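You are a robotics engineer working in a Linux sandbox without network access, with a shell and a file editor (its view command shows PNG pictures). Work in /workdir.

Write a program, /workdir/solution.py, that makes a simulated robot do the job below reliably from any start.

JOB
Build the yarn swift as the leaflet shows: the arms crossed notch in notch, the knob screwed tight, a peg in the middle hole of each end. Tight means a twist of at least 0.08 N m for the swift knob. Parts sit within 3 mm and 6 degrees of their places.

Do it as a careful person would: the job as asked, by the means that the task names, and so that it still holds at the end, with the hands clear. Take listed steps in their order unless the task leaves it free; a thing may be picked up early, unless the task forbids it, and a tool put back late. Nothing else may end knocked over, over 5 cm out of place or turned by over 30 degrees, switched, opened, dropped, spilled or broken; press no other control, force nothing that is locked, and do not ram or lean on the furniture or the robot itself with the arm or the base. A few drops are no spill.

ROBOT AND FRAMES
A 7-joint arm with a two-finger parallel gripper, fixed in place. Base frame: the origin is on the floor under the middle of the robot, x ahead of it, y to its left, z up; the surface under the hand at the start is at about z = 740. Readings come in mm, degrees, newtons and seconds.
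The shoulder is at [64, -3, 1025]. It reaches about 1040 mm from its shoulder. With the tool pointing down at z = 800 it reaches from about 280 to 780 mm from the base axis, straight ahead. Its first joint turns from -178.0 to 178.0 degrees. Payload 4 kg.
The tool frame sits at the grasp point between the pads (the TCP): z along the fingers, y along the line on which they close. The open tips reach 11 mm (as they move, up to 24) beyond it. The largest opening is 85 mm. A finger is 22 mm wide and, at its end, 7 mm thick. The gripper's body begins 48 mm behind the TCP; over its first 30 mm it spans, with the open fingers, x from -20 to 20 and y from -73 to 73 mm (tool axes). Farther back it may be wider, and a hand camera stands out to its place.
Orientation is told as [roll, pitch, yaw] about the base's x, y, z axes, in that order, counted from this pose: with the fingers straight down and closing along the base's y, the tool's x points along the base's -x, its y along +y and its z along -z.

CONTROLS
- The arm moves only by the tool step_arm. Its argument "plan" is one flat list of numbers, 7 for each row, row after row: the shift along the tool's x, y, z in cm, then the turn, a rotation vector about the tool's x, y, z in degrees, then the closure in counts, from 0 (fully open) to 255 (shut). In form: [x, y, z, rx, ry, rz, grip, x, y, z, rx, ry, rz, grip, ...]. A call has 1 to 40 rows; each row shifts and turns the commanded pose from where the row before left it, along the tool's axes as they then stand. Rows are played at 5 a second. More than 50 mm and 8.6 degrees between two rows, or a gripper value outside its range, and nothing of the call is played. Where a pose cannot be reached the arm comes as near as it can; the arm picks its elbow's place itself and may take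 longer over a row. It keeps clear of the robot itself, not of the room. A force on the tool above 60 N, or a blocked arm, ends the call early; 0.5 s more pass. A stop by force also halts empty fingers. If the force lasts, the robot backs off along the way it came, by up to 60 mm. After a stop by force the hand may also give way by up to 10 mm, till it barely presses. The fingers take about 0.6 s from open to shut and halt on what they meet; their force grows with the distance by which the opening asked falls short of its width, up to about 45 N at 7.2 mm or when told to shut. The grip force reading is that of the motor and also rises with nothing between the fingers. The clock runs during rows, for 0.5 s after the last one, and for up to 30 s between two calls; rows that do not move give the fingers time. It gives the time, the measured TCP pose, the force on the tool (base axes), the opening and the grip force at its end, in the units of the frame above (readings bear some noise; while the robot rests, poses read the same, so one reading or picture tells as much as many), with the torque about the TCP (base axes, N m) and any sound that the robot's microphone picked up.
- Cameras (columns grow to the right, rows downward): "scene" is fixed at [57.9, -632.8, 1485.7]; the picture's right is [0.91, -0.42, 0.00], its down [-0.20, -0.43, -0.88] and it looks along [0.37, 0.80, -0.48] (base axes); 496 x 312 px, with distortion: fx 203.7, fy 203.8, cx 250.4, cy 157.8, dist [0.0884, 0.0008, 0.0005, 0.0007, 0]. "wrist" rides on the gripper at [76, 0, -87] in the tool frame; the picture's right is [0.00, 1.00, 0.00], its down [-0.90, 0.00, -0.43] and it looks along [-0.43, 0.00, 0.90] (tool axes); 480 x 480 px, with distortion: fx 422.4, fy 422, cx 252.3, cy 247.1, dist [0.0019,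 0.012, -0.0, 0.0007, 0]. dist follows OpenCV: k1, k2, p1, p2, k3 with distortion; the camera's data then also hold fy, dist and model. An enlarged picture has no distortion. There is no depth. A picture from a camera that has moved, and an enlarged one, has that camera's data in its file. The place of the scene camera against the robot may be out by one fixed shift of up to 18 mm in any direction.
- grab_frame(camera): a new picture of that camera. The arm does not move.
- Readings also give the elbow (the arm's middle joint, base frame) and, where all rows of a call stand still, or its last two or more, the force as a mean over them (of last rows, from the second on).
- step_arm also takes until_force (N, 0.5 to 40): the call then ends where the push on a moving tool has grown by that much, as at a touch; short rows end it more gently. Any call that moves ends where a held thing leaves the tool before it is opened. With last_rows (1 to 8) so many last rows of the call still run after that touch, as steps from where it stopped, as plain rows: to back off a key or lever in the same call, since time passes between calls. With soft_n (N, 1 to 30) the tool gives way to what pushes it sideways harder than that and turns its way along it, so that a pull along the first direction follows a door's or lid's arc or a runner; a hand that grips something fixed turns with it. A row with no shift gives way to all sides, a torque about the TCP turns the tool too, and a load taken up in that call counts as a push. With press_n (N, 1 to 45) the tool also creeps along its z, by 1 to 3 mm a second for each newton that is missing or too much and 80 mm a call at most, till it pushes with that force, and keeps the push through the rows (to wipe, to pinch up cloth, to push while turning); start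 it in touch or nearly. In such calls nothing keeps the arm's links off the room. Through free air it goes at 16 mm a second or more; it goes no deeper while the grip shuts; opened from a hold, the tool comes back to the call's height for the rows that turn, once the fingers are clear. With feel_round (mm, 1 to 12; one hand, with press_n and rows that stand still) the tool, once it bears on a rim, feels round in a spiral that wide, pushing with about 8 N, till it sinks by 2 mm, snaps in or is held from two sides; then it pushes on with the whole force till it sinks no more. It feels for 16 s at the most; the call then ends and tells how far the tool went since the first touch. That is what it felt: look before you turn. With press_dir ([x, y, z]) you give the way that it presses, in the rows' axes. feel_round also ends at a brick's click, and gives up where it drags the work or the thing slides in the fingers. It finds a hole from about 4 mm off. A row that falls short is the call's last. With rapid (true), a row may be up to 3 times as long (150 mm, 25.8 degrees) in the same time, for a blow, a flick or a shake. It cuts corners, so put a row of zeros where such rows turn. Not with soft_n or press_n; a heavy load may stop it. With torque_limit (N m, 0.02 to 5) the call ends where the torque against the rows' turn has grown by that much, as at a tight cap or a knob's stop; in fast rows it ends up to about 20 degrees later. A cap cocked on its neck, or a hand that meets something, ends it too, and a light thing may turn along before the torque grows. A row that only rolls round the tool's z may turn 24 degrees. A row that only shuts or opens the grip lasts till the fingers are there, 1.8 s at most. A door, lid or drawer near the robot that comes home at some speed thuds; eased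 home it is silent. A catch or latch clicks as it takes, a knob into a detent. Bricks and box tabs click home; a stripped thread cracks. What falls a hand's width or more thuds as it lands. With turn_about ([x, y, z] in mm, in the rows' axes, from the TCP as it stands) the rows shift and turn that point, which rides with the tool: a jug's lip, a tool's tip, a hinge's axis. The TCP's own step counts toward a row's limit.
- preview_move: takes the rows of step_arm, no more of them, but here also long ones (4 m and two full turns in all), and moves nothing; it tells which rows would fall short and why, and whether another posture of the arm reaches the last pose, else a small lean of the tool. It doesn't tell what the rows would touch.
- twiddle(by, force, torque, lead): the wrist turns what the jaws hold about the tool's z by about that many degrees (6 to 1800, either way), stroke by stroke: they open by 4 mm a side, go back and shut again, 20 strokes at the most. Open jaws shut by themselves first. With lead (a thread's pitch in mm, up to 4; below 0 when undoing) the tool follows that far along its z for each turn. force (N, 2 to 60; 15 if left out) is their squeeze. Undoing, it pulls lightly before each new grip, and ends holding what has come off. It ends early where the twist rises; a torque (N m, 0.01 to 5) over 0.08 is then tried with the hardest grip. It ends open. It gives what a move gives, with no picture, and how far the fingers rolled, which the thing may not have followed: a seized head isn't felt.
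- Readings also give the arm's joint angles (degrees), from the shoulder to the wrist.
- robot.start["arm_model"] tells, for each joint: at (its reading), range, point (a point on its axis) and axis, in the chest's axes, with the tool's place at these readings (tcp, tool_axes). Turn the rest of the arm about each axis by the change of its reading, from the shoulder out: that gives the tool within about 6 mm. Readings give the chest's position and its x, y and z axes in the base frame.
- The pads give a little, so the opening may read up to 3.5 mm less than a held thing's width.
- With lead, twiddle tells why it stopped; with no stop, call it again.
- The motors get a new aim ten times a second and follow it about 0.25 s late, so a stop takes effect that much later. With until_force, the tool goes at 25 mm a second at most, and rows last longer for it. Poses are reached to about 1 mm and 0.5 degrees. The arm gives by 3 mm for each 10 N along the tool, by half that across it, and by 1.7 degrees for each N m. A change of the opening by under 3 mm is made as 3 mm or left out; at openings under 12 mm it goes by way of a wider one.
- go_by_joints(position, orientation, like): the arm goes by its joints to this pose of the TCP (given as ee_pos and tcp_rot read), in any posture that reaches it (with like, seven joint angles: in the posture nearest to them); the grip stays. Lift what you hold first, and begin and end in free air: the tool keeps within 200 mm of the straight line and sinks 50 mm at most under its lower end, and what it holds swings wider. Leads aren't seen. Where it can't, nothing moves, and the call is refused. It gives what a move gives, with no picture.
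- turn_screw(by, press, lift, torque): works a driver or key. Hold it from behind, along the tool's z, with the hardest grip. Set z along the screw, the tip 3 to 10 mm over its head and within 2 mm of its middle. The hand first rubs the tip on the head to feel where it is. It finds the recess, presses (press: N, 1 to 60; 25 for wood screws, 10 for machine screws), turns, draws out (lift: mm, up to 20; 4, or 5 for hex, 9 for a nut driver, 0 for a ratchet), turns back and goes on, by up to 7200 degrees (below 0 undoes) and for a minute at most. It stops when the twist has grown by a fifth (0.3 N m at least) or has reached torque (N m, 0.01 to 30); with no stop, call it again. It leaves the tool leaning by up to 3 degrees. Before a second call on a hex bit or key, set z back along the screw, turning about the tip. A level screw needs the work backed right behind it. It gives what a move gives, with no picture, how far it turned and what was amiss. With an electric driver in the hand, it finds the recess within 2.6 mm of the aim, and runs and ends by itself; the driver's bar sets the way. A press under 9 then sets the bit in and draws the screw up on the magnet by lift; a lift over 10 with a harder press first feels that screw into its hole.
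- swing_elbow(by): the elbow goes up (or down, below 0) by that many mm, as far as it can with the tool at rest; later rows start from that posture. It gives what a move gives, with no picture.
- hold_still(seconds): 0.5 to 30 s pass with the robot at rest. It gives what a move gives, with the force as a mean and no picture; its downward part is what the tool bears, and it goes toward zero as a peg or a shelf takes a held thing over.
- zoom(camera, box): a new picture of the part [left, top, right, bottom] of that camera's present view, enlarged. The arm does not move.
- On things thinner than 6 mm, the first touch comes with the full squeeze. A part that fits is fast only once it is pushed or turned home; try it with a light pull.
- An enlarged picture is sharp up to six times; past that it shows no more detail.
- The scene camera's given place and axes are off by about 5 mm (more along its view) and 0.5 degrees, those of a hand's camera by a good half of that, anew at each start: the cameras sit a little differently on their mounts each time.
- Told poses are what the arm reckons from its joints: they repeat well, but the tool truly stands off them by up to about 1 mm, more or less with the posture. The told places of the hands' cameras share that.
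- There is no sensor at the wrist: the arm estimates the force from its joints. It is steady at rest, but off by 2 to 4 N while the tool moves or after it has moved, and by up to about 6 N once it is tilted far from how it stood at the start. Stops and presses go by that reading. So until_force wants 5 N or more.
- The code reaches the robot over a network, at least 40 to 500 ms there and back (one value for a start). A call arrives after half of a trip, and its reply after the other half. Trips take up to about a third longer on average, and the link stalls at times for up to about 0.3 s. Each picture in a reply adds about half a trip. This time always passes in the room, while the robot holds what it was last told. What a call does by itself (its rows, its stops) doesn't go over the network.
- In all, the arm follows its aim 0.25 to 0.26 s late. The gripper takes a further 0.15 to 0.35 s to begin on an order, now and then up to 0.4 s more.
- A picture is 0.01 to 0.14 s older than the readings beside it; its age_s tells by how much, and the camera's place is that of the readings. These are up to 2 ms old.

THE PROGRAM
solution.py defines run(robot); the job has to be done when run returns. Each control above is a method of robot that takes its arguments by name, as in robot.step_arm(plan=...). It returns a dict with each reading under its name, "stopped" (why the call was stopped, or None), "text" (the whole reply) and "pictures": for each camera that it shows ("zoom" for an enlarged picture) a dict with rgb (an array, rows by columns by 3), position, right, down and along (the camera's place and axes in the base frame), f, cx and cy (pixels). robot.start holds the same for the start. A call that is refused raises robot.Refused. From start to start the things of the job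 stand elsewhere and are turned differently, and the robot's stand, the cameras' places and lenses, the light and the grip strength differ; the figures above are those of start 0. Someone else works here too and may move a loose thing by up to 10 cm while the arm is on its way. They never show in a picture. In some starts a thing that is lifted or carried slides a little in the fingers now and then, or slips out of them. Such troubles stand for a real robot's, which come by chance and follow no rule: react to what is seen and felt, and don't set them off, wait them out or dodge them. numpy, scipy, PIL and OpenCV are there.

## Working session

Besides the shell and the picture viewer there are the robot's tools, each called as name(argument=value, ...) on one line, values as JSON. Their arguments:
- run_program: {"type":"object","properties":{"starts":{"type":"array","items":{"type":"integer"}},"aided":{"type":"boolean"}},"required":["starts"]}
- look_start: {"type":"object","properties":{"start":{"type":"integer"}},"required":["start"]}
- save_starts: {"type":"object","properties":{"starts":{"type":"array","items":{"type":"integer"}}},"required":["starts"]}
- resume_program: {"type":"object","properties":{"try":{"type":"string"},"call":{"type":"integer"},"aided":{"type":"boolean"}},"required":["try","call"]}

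Start 0 reads:
clock: 0.0
ee_pos: [304.7, 344.5, 1082.1]
tcp_rot: [0.0, 0.0, 0.0]
ft_force: [0.0, 0.0, 0.0]
wrist_torque: [0.0, 0.0, 0.0]
grip_width: 85.2
grasp_force: 0.1
joint angles: [53.2, 15.3, -1.6, 81.9, 0.4, 82.8, 125.2]
elbow: [130.9, 84.9, 1430.8]
chest position: [-0.1, 0.1, 1024.8]
chest axes: [[1.0, 0.0004, 0.0], [-0.0004, 1.0, 0.0], [0.0, 0.0, 1.0]]
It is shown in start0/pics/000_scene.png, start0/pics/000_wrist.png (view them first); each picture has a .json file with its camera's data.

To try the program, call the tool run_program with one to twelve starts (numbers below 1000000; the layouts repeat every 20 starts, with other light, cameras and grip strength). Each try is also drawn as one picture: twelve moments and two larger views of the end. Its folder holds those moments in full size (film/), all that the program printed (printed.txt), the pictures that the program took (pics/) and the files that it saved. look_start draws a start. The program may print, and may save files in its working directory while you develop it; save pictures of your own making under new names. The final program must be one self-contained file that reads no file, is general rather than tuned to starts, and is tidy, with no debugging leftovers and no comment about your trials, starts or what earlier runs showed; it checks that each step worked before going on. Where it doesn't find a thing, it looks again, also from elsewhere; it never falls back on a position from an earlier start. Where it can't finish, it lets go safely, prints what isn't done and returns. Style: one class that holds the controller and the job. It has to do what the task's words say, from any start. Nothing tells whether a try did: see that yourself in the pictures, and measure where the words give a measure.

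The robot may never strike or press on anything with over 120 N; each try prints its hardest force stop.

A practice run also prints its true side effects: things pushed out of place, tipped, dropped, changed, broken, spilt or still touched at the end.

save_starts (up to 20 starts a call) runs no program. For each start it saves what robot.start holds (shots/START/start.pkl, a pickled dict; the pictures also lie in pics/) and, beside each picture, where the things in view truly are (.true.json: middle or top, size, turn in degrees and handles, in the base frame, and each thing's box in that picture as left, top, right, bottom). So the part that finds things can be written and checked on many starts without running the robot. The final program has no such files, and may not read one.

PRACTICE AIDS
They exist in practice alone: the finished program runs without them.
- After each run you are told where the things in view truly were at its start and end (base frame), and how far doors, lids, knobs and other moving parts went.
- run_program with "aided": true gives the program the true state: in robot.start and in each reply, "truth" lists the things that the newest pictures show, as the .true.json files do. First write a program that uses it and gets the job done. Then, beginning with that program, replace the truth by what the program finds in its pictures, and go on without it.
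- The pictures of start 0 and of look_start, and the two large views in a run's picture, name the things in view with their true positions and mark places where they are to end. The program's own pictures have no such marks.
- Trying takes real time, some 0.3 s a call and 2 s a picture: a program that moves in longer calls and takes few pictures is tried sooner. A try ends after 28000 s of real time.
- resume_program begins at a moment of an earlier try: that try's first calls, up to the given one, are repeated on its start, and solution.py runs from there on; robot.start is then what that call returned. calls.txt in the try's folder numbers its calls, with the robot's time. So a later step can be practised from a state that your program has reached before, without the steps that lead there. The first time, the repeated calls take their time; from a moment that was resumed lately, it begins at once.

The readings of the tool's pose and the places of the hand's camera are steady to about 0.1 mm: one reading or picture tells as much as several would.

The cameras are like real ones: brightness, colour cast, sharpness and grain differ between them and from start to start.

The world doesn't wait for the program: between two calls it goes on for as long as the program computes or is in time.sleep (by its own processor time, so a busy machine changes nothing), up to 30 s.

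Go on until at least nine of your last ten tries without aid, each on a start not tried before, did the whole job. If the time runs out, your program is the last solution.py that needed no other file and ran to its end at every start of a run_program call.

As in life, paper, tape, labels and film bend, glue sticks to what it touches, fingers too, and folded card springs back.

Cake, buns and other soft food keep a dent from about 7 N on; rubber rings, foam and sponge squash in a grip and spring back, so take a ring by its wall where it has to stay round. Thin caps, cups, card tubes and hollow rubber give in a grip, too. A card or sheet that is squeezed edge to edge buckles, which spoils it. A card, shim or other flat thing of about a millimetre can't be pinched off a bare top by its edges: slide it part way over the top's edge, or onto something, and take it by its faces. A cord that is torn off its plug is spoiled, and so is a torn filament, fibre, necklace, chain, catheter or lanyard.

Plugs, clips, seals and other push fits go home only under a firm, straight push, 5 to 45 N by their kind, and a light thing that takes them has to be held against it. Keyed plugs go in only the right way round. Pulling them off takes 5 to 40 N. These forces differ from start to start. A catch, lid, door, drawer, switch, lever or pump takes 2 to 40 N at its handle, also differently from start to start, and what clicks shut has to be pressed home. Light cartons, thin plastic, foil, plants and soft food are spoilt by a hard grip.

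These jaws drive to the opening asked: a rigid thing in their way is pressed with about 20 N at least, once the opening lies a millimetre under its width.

```bash
cd /workdir; ls -laR . | head -50; cat start0/pics/*.json; nproc; free -g; python3 -c "import cv2, scipy, numpy; print(cv2.__version__, scipy.__version__, numpy.__version__)"
```

```text
.:
total 16
drwxr-xr-x  4 agent agent 4096 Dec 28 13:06 .
drwxr-xr-x 22 root  root  4096 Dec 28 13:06 ..
drwxr-xr-x  2 agent agent 4096 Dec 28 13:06 pics
drwxr-xr-x  3 agent agent 4096 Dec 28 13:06 start0

./pics:
total 8
drwxr-xr-x 2 agent agent 4096 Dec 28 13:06 .
drwxr-xr-x 4 agent agent 4096 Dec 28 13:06 ..

./start0:
total 12
drwxr-xr-x 3 agent agent 4096 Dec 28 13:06 .
drwxr-xr-x 4 agent agent 4096 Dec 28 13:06 ..
drwxr-xr-x 2 agent agent 4096 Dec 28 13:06 pics

./start0/pics:
total 636
drwxr-xr-x 2 agent agent   4096 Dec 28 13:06 .
drwxr-xr-x 3 agent agent   4096 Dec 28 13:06 ..
-rw-r--r-- 1 agent agent    273 Jan  1  1970 000_scene.json
-rw-r--r-- 1 agent agent 285297 Jan  1  1970 000_scene.png
-rw-r--r-- 1 agent agent    265 Jan  1  1970 000_wrist.json
-rw-r--r-- 1 agent agent 347308 Jan  1  1970 000_wrist.png
{"position": [57.9, -632.8, 1485.7], "right": [0.9087, -0.4175, 0.0], "down": [-0.1993, -0.4337, -0.8787], "along": [0.3669, 0.7985, -0.4773], "f": 203.7, "cx": 250.4, "cy": 157.8, "fy": 203.8, "dist": [0.0884, 0.0008, 0.0005, 0.0007, 0], "model": "radial", "age_s": 0.051}{"position": [228.3, 345.3, 1168.5], "right": [-0.0011, 1.0, 0.0011], "down": [0.903, 0.0005, 0.4297], "along": [0.4297, 0.0014, -0.903], "f": 422.4, "cx": 252.3, "cy": 247.1, "fy": 422.0, "dist": [0.0019, 0.012, -0.0, 0.0007, 0], "model": "radial", "age_s": 0.048}2
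               total        used        free      shared  buff/cache   available
Mem:               3           0           3           0           0           3
Swap:              0           0           0
4.12.0 1.16.1 2.3.5
```

View /workdir/start0/pics/000_scene.png

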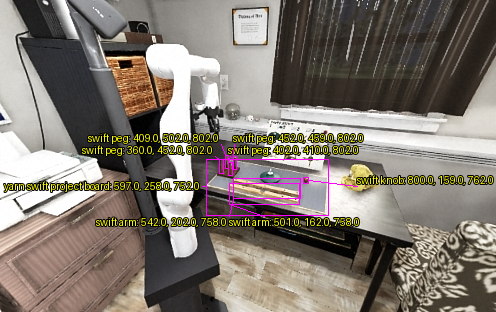

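View /workdir/start0/pics/000_wrist.png

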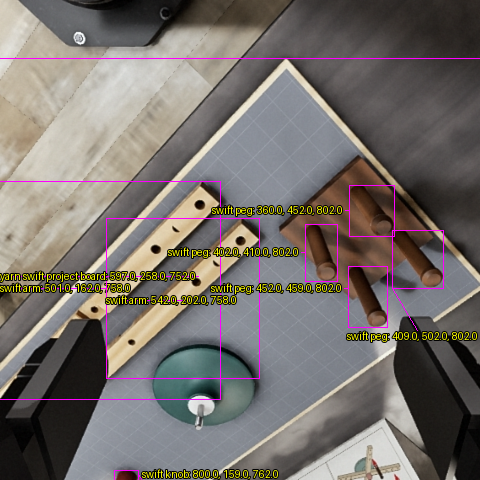

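save_starts(starts=[0,1,2,3,4,5,6,7,8,9,10,11,12,13,14,15,16,17,18,19])

```text
shots/0: start.pkl, pics/000_scene.true.json, pics/000_wrist.true.json
shots/1: start.pkl, pics/000_scene.true.json, pics/000_wrist.true.json
shots/2: start.pkl, pics/000_scene.true.json, pics/000_wrist.true.json
shots/3: start.pkl, pics/000_scene.true.json, pics/000_wrist.true.json
shots/4: start.pkl, pics/000_scene.true.json, pics/000_wrist.true.json
shots/5: start.pkl, pics/000_scene.true.json, pics/000_wrist.true.json
shots/6: start.pkl, pics/000_scene.true.json, pics/000_wrist.true.json
shots/7: start.pkl, pics/000_scene.true.json, pics/000_wrist.true.json
shots/8: start.pkl, pics/000_scene.true.json, pics/000_wrist.true.json
shots/9: start.pkl, pics/000_scene.true.json, pics/000_wrist.true.json
shots/10: start.pkl, pics/000_scene.true.json, pics/000_wrist.true.json
shots/11: start.pkl, pics/000_scene.true.json, pics/000_wrist.true.json
shots/12: start.pkl, pics/000_scene.true.json, pics/000_wrist.true.json
shots/13: start.pkl, pics/000_scene.true.json, pics/000_wrist.true.json
shots/14: start.pkl, pics/000_scene.true.json, pics/000_wrist.true.json
shots/15: start.pkl, pics/000_scene.true.json, pics/000_wrist.true.json
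shots/16: start.pkl, pics/000_scene.true.json, pics/000_wrist.true.json
shots/17: start.pkl, pics/000_scene.true.json, pics/000_wrist.true.json
shots/18: start.pkl, pics/000_scene.true.json, pics/000_wrist.true.json
shots/19: start.pkl, pics/000_scene.true.json, pics/000_wrist.true.json
```

look_start(start=1)

```text
clock: 0.0
ee_pos: [221.3, 402.7, 1017.5]
tcp_rot: [0.0, 0.0, 0.0]
ft_force: [0.0, 0.0, 0.0]
wrist_torque: [0.0, 0.0, 0.0]
grip_width: 85.3
grasp_force: 0.1
joint angles: [67.4, 18.7, -0.8, 89.1, 0.3, 72.2, 111.7]
elbow: [117.1, 123.1, 1423.1]
chest position: [-0.1, 0.1, 1024.9]
chest axes: [[1.0, 0.0004, 0.0], [-0.0004, 1.0, 0.0], [0.0, 0.0, 1.0]]
pictures: runs/002_start1/pics/000_scene.png, runs/002_start1/pics/000_wrist.png
```

```bash
cd /workdir; ls -R shots/0 runs; cat shots/0/pics/000_scene.true.json; echo; cat shots/0/pics/000_wrist.true.json; echo; python3 -c "
import pickle
d=pickle.load(open('shots/0/start.pkl','rb'))
for k,v in d.items():
    if k=='pictures':
        for c,p in v.items():
            print(c,{a:(b if a!='rgb' else b.shape) for a,b in p.items()})
    else: print(k,repr(v))
"
```

```text
runs:
002_start1

runs/002_start1:
pics

runs/002_start1/pics:
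000_scene.json
000_scene.png
000_wrist.json
000_wrist.png

shots/0:
pics
start.pkl

shots/0/pics:
000_scene.json
000_scene.png
000_scene.true.json
000_wrist.json
000_wrist.png
000_wrist.true.json
{"time_s": 0.0, "things": [{"name": "swift arm", "centre": [501.0, 162.0, 758.0], "size": [400.0, 26.0, 18.0], "yaw": -45.0, "tilt": 0, "foot_top_z": [749.0, 767.0], "box": [229, 183, 299, 204]}, {"name": "swift arm", "centre": [542.0, 202.0, 758.0], "size": [400.0, 26.0, 18.0], "yaw": -45.0, "tilt": 180, "foot_top_z": [749.0, 767.0], "box": [233, 178, 300, 198]}, {"name": "swift peg", "centre": [402.0, 410.0, 802.0], "size": [17.0, 17.0, 104.0], "yaw": -45.0, "tilt": 0, "foot_top_z": [750.0, 854.0], "box": [228, 162, 232, 175]}, {"name": "swift peg", "centre": [360.0, 452.0, 802.0], "size": [17.0, 17.0, 104.0], "yaw": -45.0, "tilt": 0, "foot_top_z": [750.0, 854.0], "box": [219, 159, 223, 173]}, {"name": "swift peg", "centre": [452.0, 459.0, 802.0], "size": [17.0, 17.0, 104.0], "yaw": -45.0, "tilt": 0, "foot_top_z": [750.0, 854.0], "box": [233, 156, 236, 169]}, {"name": "swift peg", "centre": [409.0, 502.0, 802.0], "size": [17.0, 17.0, 104.0], "yaw": -45.0, "tilt": 0, "foot_top_z": [750.0, 854.0], "box": [225, 155, 228, 168]}, {"name": "swift knob", "centre": [800.0, 159.0, 762.0], "size": [30.0, 30.0, 26.0], "yaw": -144.0, "tilt": 0, "foot_top_z": [749.0, 775.0], "box": [303, 177, 308, 183]}, {"name": "yarn swift project board", "centre": [597.0, 258.0, 752.0], "size": [680.0, 340.0, 24.0], "yaw": -45.0, "tilt": 0, "foot_top_z": [740.0, 764.0], "box": [206, 159, 328, 215]}]}
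{"time_s": 0.0, "things": [{"name": "swift arm", "centre": [501.0, 162.0, 758.0], "size": [400.0, 26.0, 18.0], "yaw": -45.0, "tilt": 0, "foot_top_z": [749.0, 767.0], "box": [-1, 181, 220, 399]}, {"name": "swift arm", "centre": [542.0, 202.0, 758.0], "size": [400.0, 26.0, 18.0], "yaw": -45.0, "tilt": 180, "foot_top_z": [749.0, 767.0], "box": [106, 218, 259, 378]}, {"name": "swift peg", "centre": [402.0, 410.0, 802.0], "size": [17.0, 17.0, 104.0], "yaw": -45.0, "tilt": 0, "foot_top_z": [750.0, 854.0], "box": [305, 224, 337, 281]}, {"name": "swift peg", "centre": [360.0, 452.0, 802.0], "size": [17.0, 17.0, 104.0], "yaw": -45.0, "tilt": 0, "foot_top_z": [750.0, 854.0], "box": [349, 185, 394, 236]}, {"name": "swift peg", "centre": [452.0, 459.0, 802.0], "size": [17.0, 17.0, 104.0], "yaw": -45.0, "tilt": 0, "foot_top_z": [750.0, 854.0], "box": [348, 266, 387, 327]}, {"name": "swift peg", "centre": [409.0, 502.0, 802.0], "size": [17.0, 17.0, 104.0], "yaw": -45.0, "tilt": 0, "foot_top_z": [750.0, 854.0], "box": [392, 230, 443, 288]}, {"name": "swift knob", "centre": [800.0, 159.0, 762.0], "size": [30.0, 30.0, 26.0], "yaw": -144.0, "tilt": 0, "foot_top_z": [749.0, 775.0], "box": [114, 470, 138, 497]}, {"name": "yarn swift project board", "centre": [597.0, 258.0, 752.0], "size": [680.0, 340.0, 24.0], "yaw": -45.0, "tilt": 0, "foot_top_z": [740.0, 764.0], "box": [-2, 58, 489, 501]}]}
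stopped None
text 'clock: 0.0\nee_pos: [304.7, 344.5, 1082.1]\ntcp_rot: [0.0, 0.0, 0.0]\nft_force: [0.0, 0.0, 0.0]\nwrist_torque: [0.0, 0.0, 0.0]\ngrip_width: 85.2\ngrasp_force: 0.1\njoint angles: [53.2, 15.3, -1.6, 81.9, 0.4, 82.8, 125.2]\nelbow: [130.9, 84.9, 1430.8]\nchest position: [-0.1, 0.1, 1024.8]\nchest axes: [[1.0, 0.0004, 0.0], [-0.0004, 1.0, 0.0], [0.0, 0.0, 1.0]]'
clock 0.0
ee_pos [304.7, 344.5, 1082.1]
tcp_rot [0.0, 0.0, 0.0]
ft_force [0.0, 0.0, 0.0]
wrist_torque [0.0, 0.0, 0.0]
grip_width 85.2
grasp_force 0.1
joint angles [53.2, 15.3, -1.6, 81.9, 0.4, 82.8, 125.2]
elbow [130.9, 84.9, 1430.8]
chest position [-0.1, 0.1, 1024.8]
chest axes [[1.0, 0.0004, 0.0], [-0.0004, 1.0, 0.0], [0.0, 0.0, 1.0]]
scene {'position': array([  57.9, -632.8, 1485.7]), 'right': array([ 0.9087, -0.4175,  0.    ]), 'down': array([-0.1993, -0.4337, -0.8787]), 'along': array([ 0.3669,  0.7985, -0.4773]), 'f': 203.7, 'cx': 250.4, 'cy': 157.8, 'fy': 203.8, 'dist': array([0.0884, 0.0008, 0.0005, 0.0007, 0.    ]), 'model': 'radial', 'age_s': 0.051, 'rgb': (312, 496, 3)}
wrist {'position': array([ 228.3,  345.3, 1168.5]), 'right': array([-0.0011,  1.    ,  0.0011]), 'down': array([9.030e-01, 5.000e-04, 4.297e-01]), 'along': array([ 0.4297,  0.0014, -0.903 ]), 'f': 422.4, 'cx': 252.3, 'cy': 247.1, 'fy': 422.0, 'dist': array([ 0.0019,  0.012 , -0.    ,  0.0007,  0.    ]), 'model': 'radial', 'age_s': 0.048, 'rgb': (480, 480, 3)}
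arm_model {'at': [53.17, 15.26, -1.64, 81.92, 0.42, 82.81, 125.22], 'range': [[-175.0, 175.0], [-126.0, 126.0], [-175.0, 175.0], [2.0, 145.0], [-175.0, 175.0], [-117.0, 117.0], [-175.0, 175.0]], 'point': [[60.0, 0.0, -128.4], [64.3, -3.2, 0.0], [102.6, 37.3, 203.0], [130.6, 85.3, 406.0], [244.6, 257.9, 380.0], [305.0, 343.9, 366.8], [304.9, 344.1, 199.3]], 'axis': [[0.0, 0.0, 1.0], [-0.8004, 0.5995, 0.0], [-0.1578, -0.2107, -0.9647], [-0.8166, 0.5772, 0.0075], [-0.5719, -0.8107, 0.1249], [-0.8171, 0.5765, 0.0003], [0.0001, -0.0004, 1.0]], 'slides': [False, False, False, False, False, False, False], 'tcp': [304.9, 344.1, 57.3], 'tool_axes': [[-1.0, -0.0004, 0.0001], [-0.0004, 1.0, 0.0004], [-0.0001, 0.0004, -1.0]]}
```

View /workdir/runs/002_start1/pics/000_wrist.png

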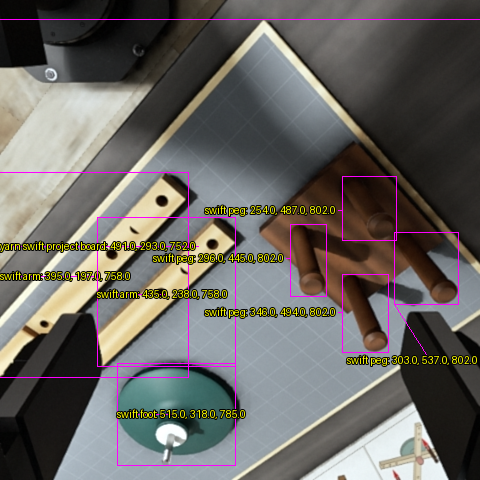

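```bash
cd /workdir; mkdir -p v; cat > mont.py <<'E'
import pickle,cv2,numpy as np,json
W=[];S=[]
for i in range(20):
    d=pickle.load(open(f'shots/{i}/start.pkl','rb'))
    w=d['pictures']['wrist']['rgb'][:,:,::-1].copy(); s=d['pictures']['scene']['rgb'][:,:,::-1].copy()
    cv2.putText(w,str(i),(5,25),0,1,(0,0,255),2);cv2.putText(s,str(i),(5,25),0,1,(0,0,255),2)
    W.append(w);S.append(s)
    print(i,d['ee_pos'],d['tcp_rot'],d['joint angles'],d['chest position'],d['pictures']['scene']['position'],d['pictures']['wrist']['f'],d['pictures']['wrist']['rgb'].shape,s.shape)
    T={}
    for c in ['scene','wrist']:
        for t in json.load(open(f'shots/{i}/pics/000_{c}.true.json'))['things']:
            T[(t['name'],tuple(t['centre']))]=t
    b=[t for t in T.values() if 'board' in t['name']][0]
    a=np.radians(b['yaw']);R=np.array([[np.cos(a),np.sin(a)],[-np.sin(a),np.cos(a)]])
    print('   board',b['centre'],b['yaw'],b['size'])
    for t in T.values():
        if t is b: continue
        print('     ',t['name'],np.round(R@(np.array(t['centre'][:2])-b['centre'][:2])),t['foot_top_z'],t['size'],t['yaw']-b['yaw'],t['tilt'])
cv2.imwrite('v/w0.png',np.vstack([np.hstack(W[r*4:r*4+4]) for r in range(3)]))
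cv2.imwrite('v/w1.png',np.vstack([np.hstack(W[r*4:r*4+4]) for r in range(3,5)]))
cv2.imwrite('v/s0.png',np.vstack([np.hstack(S[r*4:r*4+4]) for r in range(5)]))
E
python3 mont.py
```

```text
0 [304.7, 344.5, 1082.1] [0.0, 0.0, 0.0] [53.2, 15.3, -1.6, 81.9, 0.4, 82.8, 125.2] [-0.1, 0.1, 1024.8] [  57.9 -632.8 1485.7] 422.4 (480, 480, 3) (312, 496, 3)
   board [597.0, 258.0, 752.0] -45.0 [680.0, 340.0, 24.0]
      swift arm [  -0. -136.] [749.0, 767.0] [400.0, 26.0, 18.0] 0.0 0
      swift arm [  1. -78.] [749.0, 767.0] [400.0, 26.0, 18.0] 0.0 180
      swift peg [-245.  -30.] [750.0, 854.0] [17.0, 17.0, 104.0] 0.0 0
      swift peg [-305.  -30.] [750.0, 854.0] [17.0, 17.0, 104.0] 0.0 0
      swift peg [-245.   40.] [750.0, 854.0] [17.0, 17.0, 104.0] 0.0 0
      swift peg [-305.   40.] [750.0, 854.0] [17.0, 17.0, 104.0] 0.0 0
      swift knob [214.  74.] [749.0, 775.0] [30.0, 30.0, 26.0] -99.0 0
1 [221.3, 402.7, 1017.5] [0.0, 0.0, 0.0] [67.4, 18.7, -0.8, 89.1, 0.3, 72.2, 111.7] [-0.1, 0.1, 1024.9] [ 404.1  638.5 1318.3] 422.4 (480, 480, 3) (312, 496, 3)
   board [491.0, 293.0, 752.0] -45.0 [680.0, 340.0, 24.0]
      swift arm [  -0. -136.] [749.0, 767.0] [400.0, 26.0, 18.0] 0.0 0
      swift arm [ -1. -78.] [749.0, 767.0] [400.0, 26.0, 18.0] 0.0 180
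      swift peg [-245.  -30.] [750.0, 854.0] [17.0, 17.0, 104.0] 0.0 0
      swift peg [-305.  -30.] [750.0, 854.0] [17.0, 17.0, 104.0] 0.0 0
      swift peg [-245.   40.] [750.0, 854.0] [17.0, 17.0, 104.0] 0.0 0
      swift peg [-305.   40.] [750.0, 854.0] [17.0, 17.0, 104.0] 0.0 0
      swift knob [235. -52.] [749.0, 775.0] [30.0, 30.0, 26.0] 195.0 0
      swift foot [-1. 35.] [749.0, 821.0] [130.0, 127.0, 72.0] 0.0 0
2 [332.7, 316.5, 1100.1] [0.0, 0.2, 0.2] [49.8, 14.4, 1.2, 79.8, -0.4, 85.9, 131.5] [0.1, -0.1, 1024.6] [ 392.1 -482.6 1326.1] 422.4 (480, 480, 3) (312, 496, 3)
   board [491.0, 364.0, 752.0] -45.0 [680.0, 340.0, 24.0]
      swift arm [  -0. -136.] [749.0, 767.0] [400.0, 26.0, 18.0] 0.0 0
      swift arm [ -0. -79.] [749.0, 767.0] [400.0, 26.0, 18.0] 0.0 180
      swift peg [-245.  -30.] [750.0, 854.0] [17.0, 17.0, 104.0] 0.0 0
      swift peg [-305.  -30.] [750.0, 854.0] [17.0, 17.0, 104.0] 0.0 0
      swift peg [-245.   40.] [750.0, 854.0] [17.0, 17.0, 104.0] 0.0 0
      swift peg [-305.   40.] [750.0, 854.0] [17.0, 17.0, 104.0] 0.0 0
      swift knob [195.  91.] [749.0, 775.0] [30.0, 30.0, 26.0] 215.0 0
      swift foot [ 0. 34.] [749.0, 821.0] [130.0, 127.0, 72.0] 0.0 0
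3 [447.3, 172.1, 1036.7] [0.0, 0.0, 0.1] [-4.3, 21.2, -40.1, 87.4, 13.9, 76.4, 142.9] [0.1, 0.3, 1025.0] [  57.1  493.2 1476.8] 422.4 (480, 480, 3) (312, 496, 3)
   board [491.0, 434.0, 752.0] -45.0 [680.0, 340.0, 24.0]
      swift arm [  -1. -135.] [749.0, 767.0] [400.0, 26.0, 18.0] 0.0 0
      swift arm [ -1. -78.] [749.0, 767.0] [400.0, 26.0, 18.0] 0.0 180
      swift peg [-245.  -30.] [750.0, 854.0] [17.0, 17.0, 104.0] 0.0 0
      swift peg [-305.  -30.] [750.0, 854.0] [17.0, 17.0, 104.0] 0.0 0
      swift peg [-245.   40.] [750.0, 854.0] [17.0, 17.0, 104.0] 0.0 0
      swift peg [-305.   40.] [750.0, 854.0] [17.0, 17.0, 104.0] 0.0 0
      swift knob [185.  16.] [749.0, 775.0] [30.0, 30.0, 26.0] -56.0 0
      swift foot [-1. 35.] [749.0, 821.0] [130.0, 127.0, 72.0] 0.0 0
4 [420.0, 287.7, 1026.4] [0.0, -0.1, 0.0] [28.0, 22.8, -15.7, 82.4, 6.3, 75.5, 135.9] [0.1, 0.1, 1024.6] [  52.  -630.8 1326.5] 422.4 (480, 480, 3) (312, 496, 3)
   board [526.0, 258.0, 752.0] -45.0 [680.0, 340.0, 24.0]
      swift arm [   1. -135.] [749.0, 767.0] [400.0, 26.0, 18.0] 0.0 0
      swift arm [  1. -78.] [749.0, 767.0] [400.0, 26.0, 18.0] 0.0 180
      swift peg [-245.  -30.] [750.0, 854.0] [17.0, 17.0, 104.0] 0.0 0
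      swift peg [-305.  -30.] [750.0, 854.0] [17.0, 17.0, 104.0] 0.0 0
      swift peg [-245.   40.] [750.0, 854.0] [17.0, 17.0, 104.0] 0.0 0
      swift peg [-304.   40.] [750.0, 854.0] [17.0, 17.0, 104.0] 0.0 0
      swift knob [187. 112.] [749.0, 775.0] [30.0, 30.0, 26.0] 41.0 0
      swift foot [ 1. 35.] [749.0, 821.0] [130.0, 127.0, 72.0] 0.0 0
5 [498.7, 13.6, 1041.7] [0.0, 0.0, 0.0] [-37.6, 31.8, -65.7, 83.5, 28.9, 83.2, 151.8] [-0.0, 0.1, 1024.8] [  65.6  495.5 1321.9] 422.4 (480, 480, 3) (312, 496, 3)Traceback (most recent call last):
  File "/workdir/mont.py", line 13, in <module>
    b=[t for t in T.values() if 'board' in t['name']][0]
      ~~~~~~~~~~~~~~~~~~~~~~~~~~~~~~~~~~~~~~~~~~~~~~~^^^
IndexError: list index out of range
```

```bash
cd /workdir; python3 - <<'E'
s=open('mont.py').read()
s=s.replace("b=[t for t in T.values() if 'board' in t['name']][0]","b=([t for t in T.values() if 'board' in t['name']]+[dict(centre=[0,0,0],yaw=0,size=0)])[0]")
open('mont.py','w').write(s)
E
python3 mont.py | tail -n +47
```

```text
      swift peg [-304.   40.] [750.0, 854.0] [17.0, 17.0, 104.0] 0.0 0
      swift knob [187. 112.] [749.0, 775.0] [30.0, 30.0, 26.0] 41.0 0
      swift foot [ 1. 35.] [749.0, 821.0] [130.0, 127.0, 72.0] 0.0 0
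5 [498.7, 13.6, 1041.7] [0.0, 0.0, 0.0] [-37.6, 31.8, -65.7, 83.5, 28.9, 83.2, 151.8] [-0.0, 0.1, 1024.8] [  65.6  495.5 1321.9] 422.4 (480, 480, 3) (312, 496, 3)
   board [0, 0, 0] 0 0
      swift arm [466. 268.] [749.0, 767.0] [400.0, 26.0, 18.0] -45.0 0
      swift arm [506. 309.] [749.0, 767.0] [400.0, 26.0, 18.0] -45.0 180
      swift peg [367. 516.] [750.0, 854.0] [17.0, 17.0, 104.0] -45.0 0
      swift peg [324. 558.] [750.0, 854.0] [17.0, 17.0, 104.0] -45.0 0
      swift peg [416. 565.] [750.0, 854.0] [17.0, 17.0, 104.0] -45.0 0
      swift peg [374. 608.] [750.0, 854.0] [17.0, 17.0, 104.0] -45.0 0
      swift knob [797. 313.] [749.0, 775.0] [30.0, 30.0, 26.0] 57.0 0
6 [511.5, 69.5, 1055.1] [0.0, 0.0, 0.0] [-27.7, 33.3, -64.4, 78.0, 29.7, 86.7, 145.6] [-0.0, -0.1, 1024.6] [  57.3  489.3 1478.8] 422.4 (480, 480, 3) (312, 496, 3)
   board [491.0, 222.0, 752.0] -45.0 [680.0, 340.0, 24.0]
      swift arm [  -1. -135.] [749.0, 767.0] [400.0, 26.0, 18.0] 0.0 0
      swift arm [ -0. -78.] [749.0, 767.0] [400.0, 26.0, 18.0] 0.0 180
      swift peg [-245.  -30.] [750.0, 854.0] [17.0, 17.0, 104.0] 0.0 0
      swift peg [-305.  -30.] [750.0, 854.0] [17.0, 17.0, 104.0] 0.0 0
      swift peg [-245.   40.] [750.0, 854.0] [17.0, 17.0, 104.0] 0.0 0
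      swift peg [-305.   40.] [750.0, 854.0] [17.0, 17.0, 104.0] 0.0 0
      swift knob [233. -62.] [749.0, 775.0] [30.0, 30.0, 26.0] 225.0 0
      swift foot [-1. 35.] [749.0, 821.0] [130.0, 127.0, 72.0] 0.0 0
7 [478.5, 257.7, 1046.5] [0.0, 0.0, 0.1] [20.9, 26.7, -17.5, 72.9, 7.9, 81.5, 142.2] [-0.0, -0.0, 1025.0] [  56.5 -486.7 1480.4] 422.4 (480, 480, 3) (312, 496, 3)
   board [597.0, 258.0, 752.0] -45.0 [680.0, 340.0, 24.0]
      swift arm [  41. -160.] [749.0, 767.0] [400.0, 26.0, 18.0] 2.0 0
      swift arm [  1. -78.] [749.0, 767.0] [400.0, 26.0, 18.0] 0.0 180
      swift peg [-245.  -30.] [750.0, 854.0] [17.0, 17.0, 104.0] 0.0 0
      swift peg [-305.  -30.] [750.0, 854.0] [17.0, 17.0, 104.0] 0.0 0
      swift peg [-245.   40.] [750.0, 854.0] [17.0, 17.0, 104.0] 0.0 0
      swift peg [-305.   40.] [750.0, 854.0] [17.0, 17.0, 104.0] 0.0 0
      swift knob [248. -30.] [749.0, 775.0] [30.0, 30.0, 26.0] 135.0 0
      swift foot [ 0. 34.] [749.0, 821.0] [130.0, 127.0, 72.0] 0.0 0
8 [170.7, 427.2, 1040.3] [0.1, 0.0, 0.0] [76.2, 18.7, 1.3, 84.8, -0.4, 76.4, 105.1] [-0.0, 0.0, 1025.0] [ 404.5 -630.  1329.6] 422.4 (480, 480, 3) (312, 496, 3)
   board [455.0, 328.0, 752.0] -45.0 [680.0, 340.0, 24.0]
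      swift arm [  -0. -134.] [749.0, 767.0] [400.0, 26.0, 18.0] 0.0 0
      swift arm [ -0. -78.] [749.0, 767.0] [400.0, 26.0, 18.0] 0.0 180
      swift peg [-245.  -30.] [750.0, 854.0] [17.0, 17.0, 104.0] 0.0 0
      swift peg [-305.  -30.] [750.0, 854.0] [17.0, 17.0, 104.0] 0.0 0
      swift peg [-245.   40.] [750.0, 854.0] [17.0, 17.0, 104.0] 0.0 0
      swift peg [-305.   40.] [750.0, 854.0] [17.0, 17.0, 104.0] 0.0 0
      swift knob [192. 100.] [749.0, 775.0] [30.0, 30.0, 26.0] 174.0 0
      swift foot [ 0. 35.] [749.0, 821.0] [130.0, 127.0, 72.0] 0.0 0
9 [447.1, 107.4, 1100.6] [0.0, 0.0, 0.0] [-29.4, 24.7, -69.3, 81.2, 23.1, 89.6, 141.8] [-0.0, 0.1, 1024.9] [  65.3  644.6 1481.8] 422.4 (480, 480, 3) (312, 496, 3)
   board [526.0, 328.0, 752.0] -45.0 [680.0, 340.0, 24.0]
      swift arm [  -0. -134.] [749.0, 767.0] [400.0, 26.0, 18.0] 0.0 0
      swift arm [ -0. -78.] [749.0, 767.0] [400.0, 26.0, 18.0] 0.0 180
      swift peg [-245.  -30.] [750.0, 854.0] [17.0, 17.0, 104.0] 0.0 0
      swift peg [-305.  -30.] [750.0, 854.0] [17.0, 17.0, 104.0] 0.0 0
      swift peg [-245.   40.] [750.0, 854.0] [17.0, 17.0, 104.0] 0.0 0
      swift peg [-305.   40.] [750.0, 854.0] [17.0, 17.0, 104.0] 0.0 0
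      swift knob [257.  66.] [749.0, 775.0] [30.0, 30.0, 26.0] -35.0 0
      swift foot [ 0. 35.] [749.0, 821.0] [130.0, 127.0, 72.0] 0.0 0
10 [472.1, 6.0, 1088.4] [0.0, 0.0, 0.0] [-45.4, 33.3, -81.5, 81.3, 33.0, 92.6, 147.2] [-0.2, -0.0, 1024.9] [ 402.6  634.3 1321.6] 422.4 (480, 480, 3) (312, 496, 3)
   board [491.0, 222.0, 752.0] -45.0 [680.0, 340.0, 24.0]
      swift arm [  -1. -135.] [749.0, 767.0] [400.0, 26.0, 18.0] 0.0 0
      swift arm [ -0. -78.] [749.0, 767.0] [400.0, 26.0, 18.0] 0.0 180
      swift peg [-245.  -30.] [750.0, 854.0] [17.0, 17.0, 104.0] 0.0 0
      swift peg [-305.  -30.] [750.0, 854.0] [17.0, 17.0, 104.0] 0.0 0
      swift peg [-245.   40.] [750.0, 854.0] [17.0, 17.0, 104.0] 0.0 0
      swift peg [-305.   40.] [750.0, 854.0] [17.0, 17.0, 104.0] 0.0 0
      swift knob [221.  -1.] [749.0, 775.0] [30.0, 30.0, 26.0] -42.0 0
      swift foot [-1. 35.] [749.0, 821.0] [130.0, 127.0, 72.0] 0.0 0
11 [539.8, -63.6, 992.7] [0.1, -0.1, 0.1] [18.3, 29.7, 42.1, 83.5, -20.2, 74.4, -154.4] [0.0, -0.0, 1024.9] [  64.4  494.3 1321. ] 422.4 (480, 480, 3) (312, 496, 3)
   board [561.0, 293.0, 752.0] -45.0 [680.0, 340.0, 24.0]
      swift arm [   1. -135.] [749.0, 767.0] [400.0, 26.0, 18.0] 0.0 0
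      swift arm [ -0. -78.] [749.0, 767.0] [400.0, 26.0, 18.0] 0.0 180
      swift peg [-245.  -30.] [750.0, 854.0] [17.0, 17.0, 104.0] 0.0 0
      swift peg [-305.  -30.] [750.0, 854.0] [17.0, 17.0, 104.0] 0.0 0
      swift peg [-245.   40.] [750.0, 854.0] [17.0, 17.0, 104.0] 0.0 0
      swift peg [-305.   40.] [750.0, 854.0] [17.0, 17.0, 104.0] 0.0 0
      swift knob [258. -25.] [749.0, 775.0] [30.0, 30.0, 26.0] 189.0 0
      swift foot [ 0. 35.] [749.0, 821.0] [130.0, 127.0, 72.0] 0.0 0
12 [246.8, 364.7, 1094.6] [0.0, 0.0, 0.0] [62.4, 13.3, -0.3, 82.2, 0.0, 84.5, 117.3] [-0.1, 0.0, 1024.9] [ 393.7  636.8 1320.2] 422.4 (480, 480, 3) (312, 496, 3)
   board [491.0, 293.0, 752.0] -45.0 [680.0, 340.0, 24.0]
      swift arm [  -0. -136.] [749.0, 767.0] [400.0, 26.0, 18.0] 0.0 0
      swift arm [ -1. -78.] [749.0, 767.0] [400.0, 26.0, 18.0] 0.0 180
      swift peg [-245.  -30.] [750.0, 854.0] [17.0, 17.0, 104.0] 0.0 0
      swift peg [-305.  -30.] [750.0, 854.0] [17.0, 17.0, 104.0] 0.0 0
      swift peg [-245.   40.] [750.0, 854.0] [17.0, 17.0, 104.0] 0.0 0
      swift peg [-305.   40.] [750.0, 854.0] [17.0, 17.0, 104.0] 0.0 0
      swift knob [251.  93.] [749.0, 775.0] [30.0, 30.0, 26.0] 19.0 0
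      swift foot [-1. 35.] [749.0, 821.0] [130.0, 127.0, 72.0] 0.0 0
13 [521.5, 34.5, 1016.7] [0.0, 0.0, 0.1] [-29.9, 33.4, -57.9, 82.4, 28.2, 79.7, 151.3] [0.1, 0.0, 1025.0] [ 230.5  639.  1320.8] 422.4 (480, 480, 3) (312, 496, 3)
   board [491.0, 293.0, 752.0] -45.0 [680.0, 340.0, 24.0]
      swift arm [  -0. -136.] [749.0, 767.0] [400.0, 26.0, 18.0] 0.0 0
      swift arm [ -1. -78.] [749.0, 767.0] [400.0, 26.0, 18.0] 0.0 180
      swift peg [-245.  -30.] [750.0, 854.0] [17.0, 17.0, 104.0] 0.0 0
      swift peg [-305.  -30.] [750.0, 854.0] [17.0, 17.0, 104.0] 0.0 0
      swift peg [-245.   40.] [750.0, 854.0] [17.0, 17.0, 104.0] 0.0 0
      swift peg [-305.   40.] [750.0, 854.0] [17.0, 17.0, 104.0] 0.0 0
      swift knob [268.  80.] [749.0, 775.0] [30.0, 30.0, 26.0] -110.0 0
      swift foot [-1. 35.] [749.0, 821.0] [130.0, 127.0, 72.0] 0.0 0
14 [441.6, 128.9, 1075.3] [0.0, -0.1, 0.0] [-25.0, 24.0, -65.2, 85.1, 21.8, 84.7, 139.7] [-0.0, -0.1, 1024.8] [  54.6  486.2 1480.2] 422.4 (480, 480, 3) (312, 496, 3)
   board [561.0, 293.0, 752.0] -45.0 [680.0, 340.0, 24.0]
      swift arm [  25. -148.] [749.0, 767.0] [400.0, 26.0, 18.0] 6.0 0
      swift arm [ -0. -78.] [749.0, 767.0] [400.0, 26.0, 18.0] 0.0 180
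      swift peg [-245.  -30.] [750.0, 854.0] [17.0, 17.0, 104.0] 0.0 0
      swift peg [-305.  -30.] [750.0, 854.0] [17.0, 17.0, 104.0] 0.0 0
      swift peg [-245.   40.] [750.0, 854.0] [17.0, 17.0, 104.0] 0.0 0
      swift peg [-305.   40.] [750.0, 854.0] [17.0, 17.0, 104.0] 0.0 0
      swift knob [289.  93.] [749.0, 775.0] [30.0, 30.0, 26.0] 61.0 0
      swift foot [ 0. 35.] [749.0, 821.0] [130.0, 127.0, 72.0] 0.0 0
15 [411.5, 317.5, 1076.9] [0.1, 0.0, 0.0] [41.2, 22.4, -1.1, 72.6, 0.4, 85.0, 137.8] [0.1, -0.1, 1024.7] [  54.8  639.7 1477.7] 422.4 (480, 480, 3) (312, 496, 3)
   board [455.0, 258.0, 752.0] -45.0 [680.0, 340.0, 24.0]
      swift arm [   1. -135.] [749.0, 767.0] [400.0, 26.0, 18.0] 0.0 0
      swift arm [  1. -78.] [749.0, 767.0] [400.0, 26.0, 18.0] 0.0 180
      swift peg [-245.  -30.] [750.0, 854.0] [17.0, 17.0, 104.0] 0.0 0
      swift peg [-305.  -30.] [750.0, 854.0] [17.0, 17.0, 104.0] 0.0 0
      swift peg [-245.   40.] [750.0, 854.0] [17.0, 17.0, 104.0] 0.0 0
      swift peg [-304.   40.] [750.0, 854.0] [17.0, 17.0, 104.0] 0.0 0
      swift knob [308.  16.] [749.0, 775.0] [30.0, 30.0, 26.0] 156.0 0
      swift foot [ 1. 35.] [749.0, 821.0] [130.0, 127.0, 72.0] 0.0 0
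      yarn swift leaflet [-26. 359.] [740.0, 1005.0] [420.0, 193.0, 265.0] 3.0 0
16 [479.9, -54.6, 1053.2] [-0.1, 0.1, 0.1] [18.7, 17.5, 36.1, 87.1, -10.3, 78.8, -161.8] [-0.0, 0.0, 1024.9] [  65.2 -488.6 1325.8] 422.4 (480, 480, 3) (312, 496, 3)
   board [0, 0, 0] 0 0
      swift arm [501. 233.] [749.0, 767.0] [400.0, 26.0, 18.0] -45.0 0
      swift arm [542. 273.] [749.0, 767.0] [400.0, 26.0, 18.0] -45.0 180
      swift peg [402. 480.] [750.0, 854.0] [17.0, 17.0, 104.0] -45.0 0
      swift peg [360. 523.] [750.0, 854.0] [17.0, 17.0, 104.0] -45.0 0
      swift peg [452. 530.] [750.0, 854.0] [17.0, 17.0, 104.0] -45.0 0
      swift peg [409. 572.] [750.0, 854.0] [17.0, 17.0, 104.0] -45.0 0
      swift knob [817. 215.] [749.0, 775.0] [30.0, 30.0, 26.0] 144.0 0
17 [198.5, 415.1, 1045.7] [0.0, 0.0, 0.0] [70.4, 18.2, -1.4, 84.6, 0.4, 77.2, 108.2] [0.0, -0.1, 1024.9] [ 410.6 -485.  1324.8] 422.4 (480, 480, 3) (312, 496, 3)
   board [0, 0, 0] 0 0
      swift arm [431. 162.] [749.0, 767.0] [400.0, 26.0, 18.0] -45.0 0
      swift arm [471. 202.] [749.0, 767.0] [400.0, 26.0, 18.0] -45.0 180
      swift peg [331. 410.] [750.0, 854.0] [17.0, 17.0, 104.0] -45.0 0
      swift peg [289. 452.] [750.0, 854.0] [17.0, 17.0, 104.0] -45.0 0
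      swift peg [381. 459.] [750.0, 854.0] [17.0, 17.0, 104.0] -45.0 0
      swift peg [339. 501.] [750.0, 854.0] [17.0, 17.0, 104.0] -45.0 0
      swift knob [793.  45.] [749.0, 775.0] [30.0, 30.0, 26.0] -39.0 0
18 [186.8, 382.7, 1046.7] [0.0, 0.0, 0.0] [71.1, 13.5, -0.5, 90.8, 0.1, 75.7, 108.4] [0.0, 0.0, 1024.8] [ 394.7 -483.3 1483.6] 422.4 (480, 480, 3) (312, 496, 3)
   board [491.0, 434.0, 752.0] -45.0 [680.0, 340.0, 24.0]
      swift arm [  -1. -135.] [749.0, 767.0] [400.0, 26.0, 18.0] 0.0 0
      swift arm [ -0. -78.] [749.0, 767.0] [400.0, 26.0, 18.0] 0.0 180
      swift peg [-245.  -30.] [750.0, 854.0] [17.0, 17.0, 104.0] 0.0 0
      swift peg [-305.  -30.] [750.0, 854.0] [17.0, 17.0, 104.0] 0.0 0
      swift peg [-245.   40.] [750.0, 854.0] [17.0, 17.0, 104.0] 0.0 0
      swift peg [-305.   40.] [750.0, 854.0] [17.0, 17.0, 104.0] 0.0 0
      swift knob [325. -52.] [749.0, 775.0] [30.0, 30.0, 26.0] 160.0 0
      swift foot [-1. 35.] [749.0, 821.0] [130.0, 127.0, 72.0] 0.0 0
19 [70.2, 369.6, 1080.6] [0.0, 0.0, 0.1] [87.9, 8.2, -0.4, 91.2, 0.1, 80.6, 91.8] [0.1, 0.1, 1024.6] [  54.2  637.9 1478.7] 422.4 (480, 480, 3) (312, 496, 3)
   board [0, 0, 0] 0 0
      swift arm [431. 233.] [749.0, 767.0] [400.0, 26.0, 18.0] -45.0 0
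      swift arm [471. 273.] [749.0, 767.0] [400.0, 26.0, 18.0] -45.0 180
      swift peg [331. 480.] [750.0, 854.0] [17.0, 17.0, 104.0] -45.0 0
      swift peg [289. 523.] [750.0, 854.0] [17.0, 17.0, 104.0] -45.0 0
      swift peg [381. 530.] [750.0, 854.0] [17.0, 17.0, 104.0] -45.0 0
      swift peg [338. 572.] [750.0, 854.0] [17.0, 17.0, 104.0] -45.0 0
      swift knob [629.  91.] [749.0, 775.0] [30.0, 30.0, 26.0] -65.0 0
```

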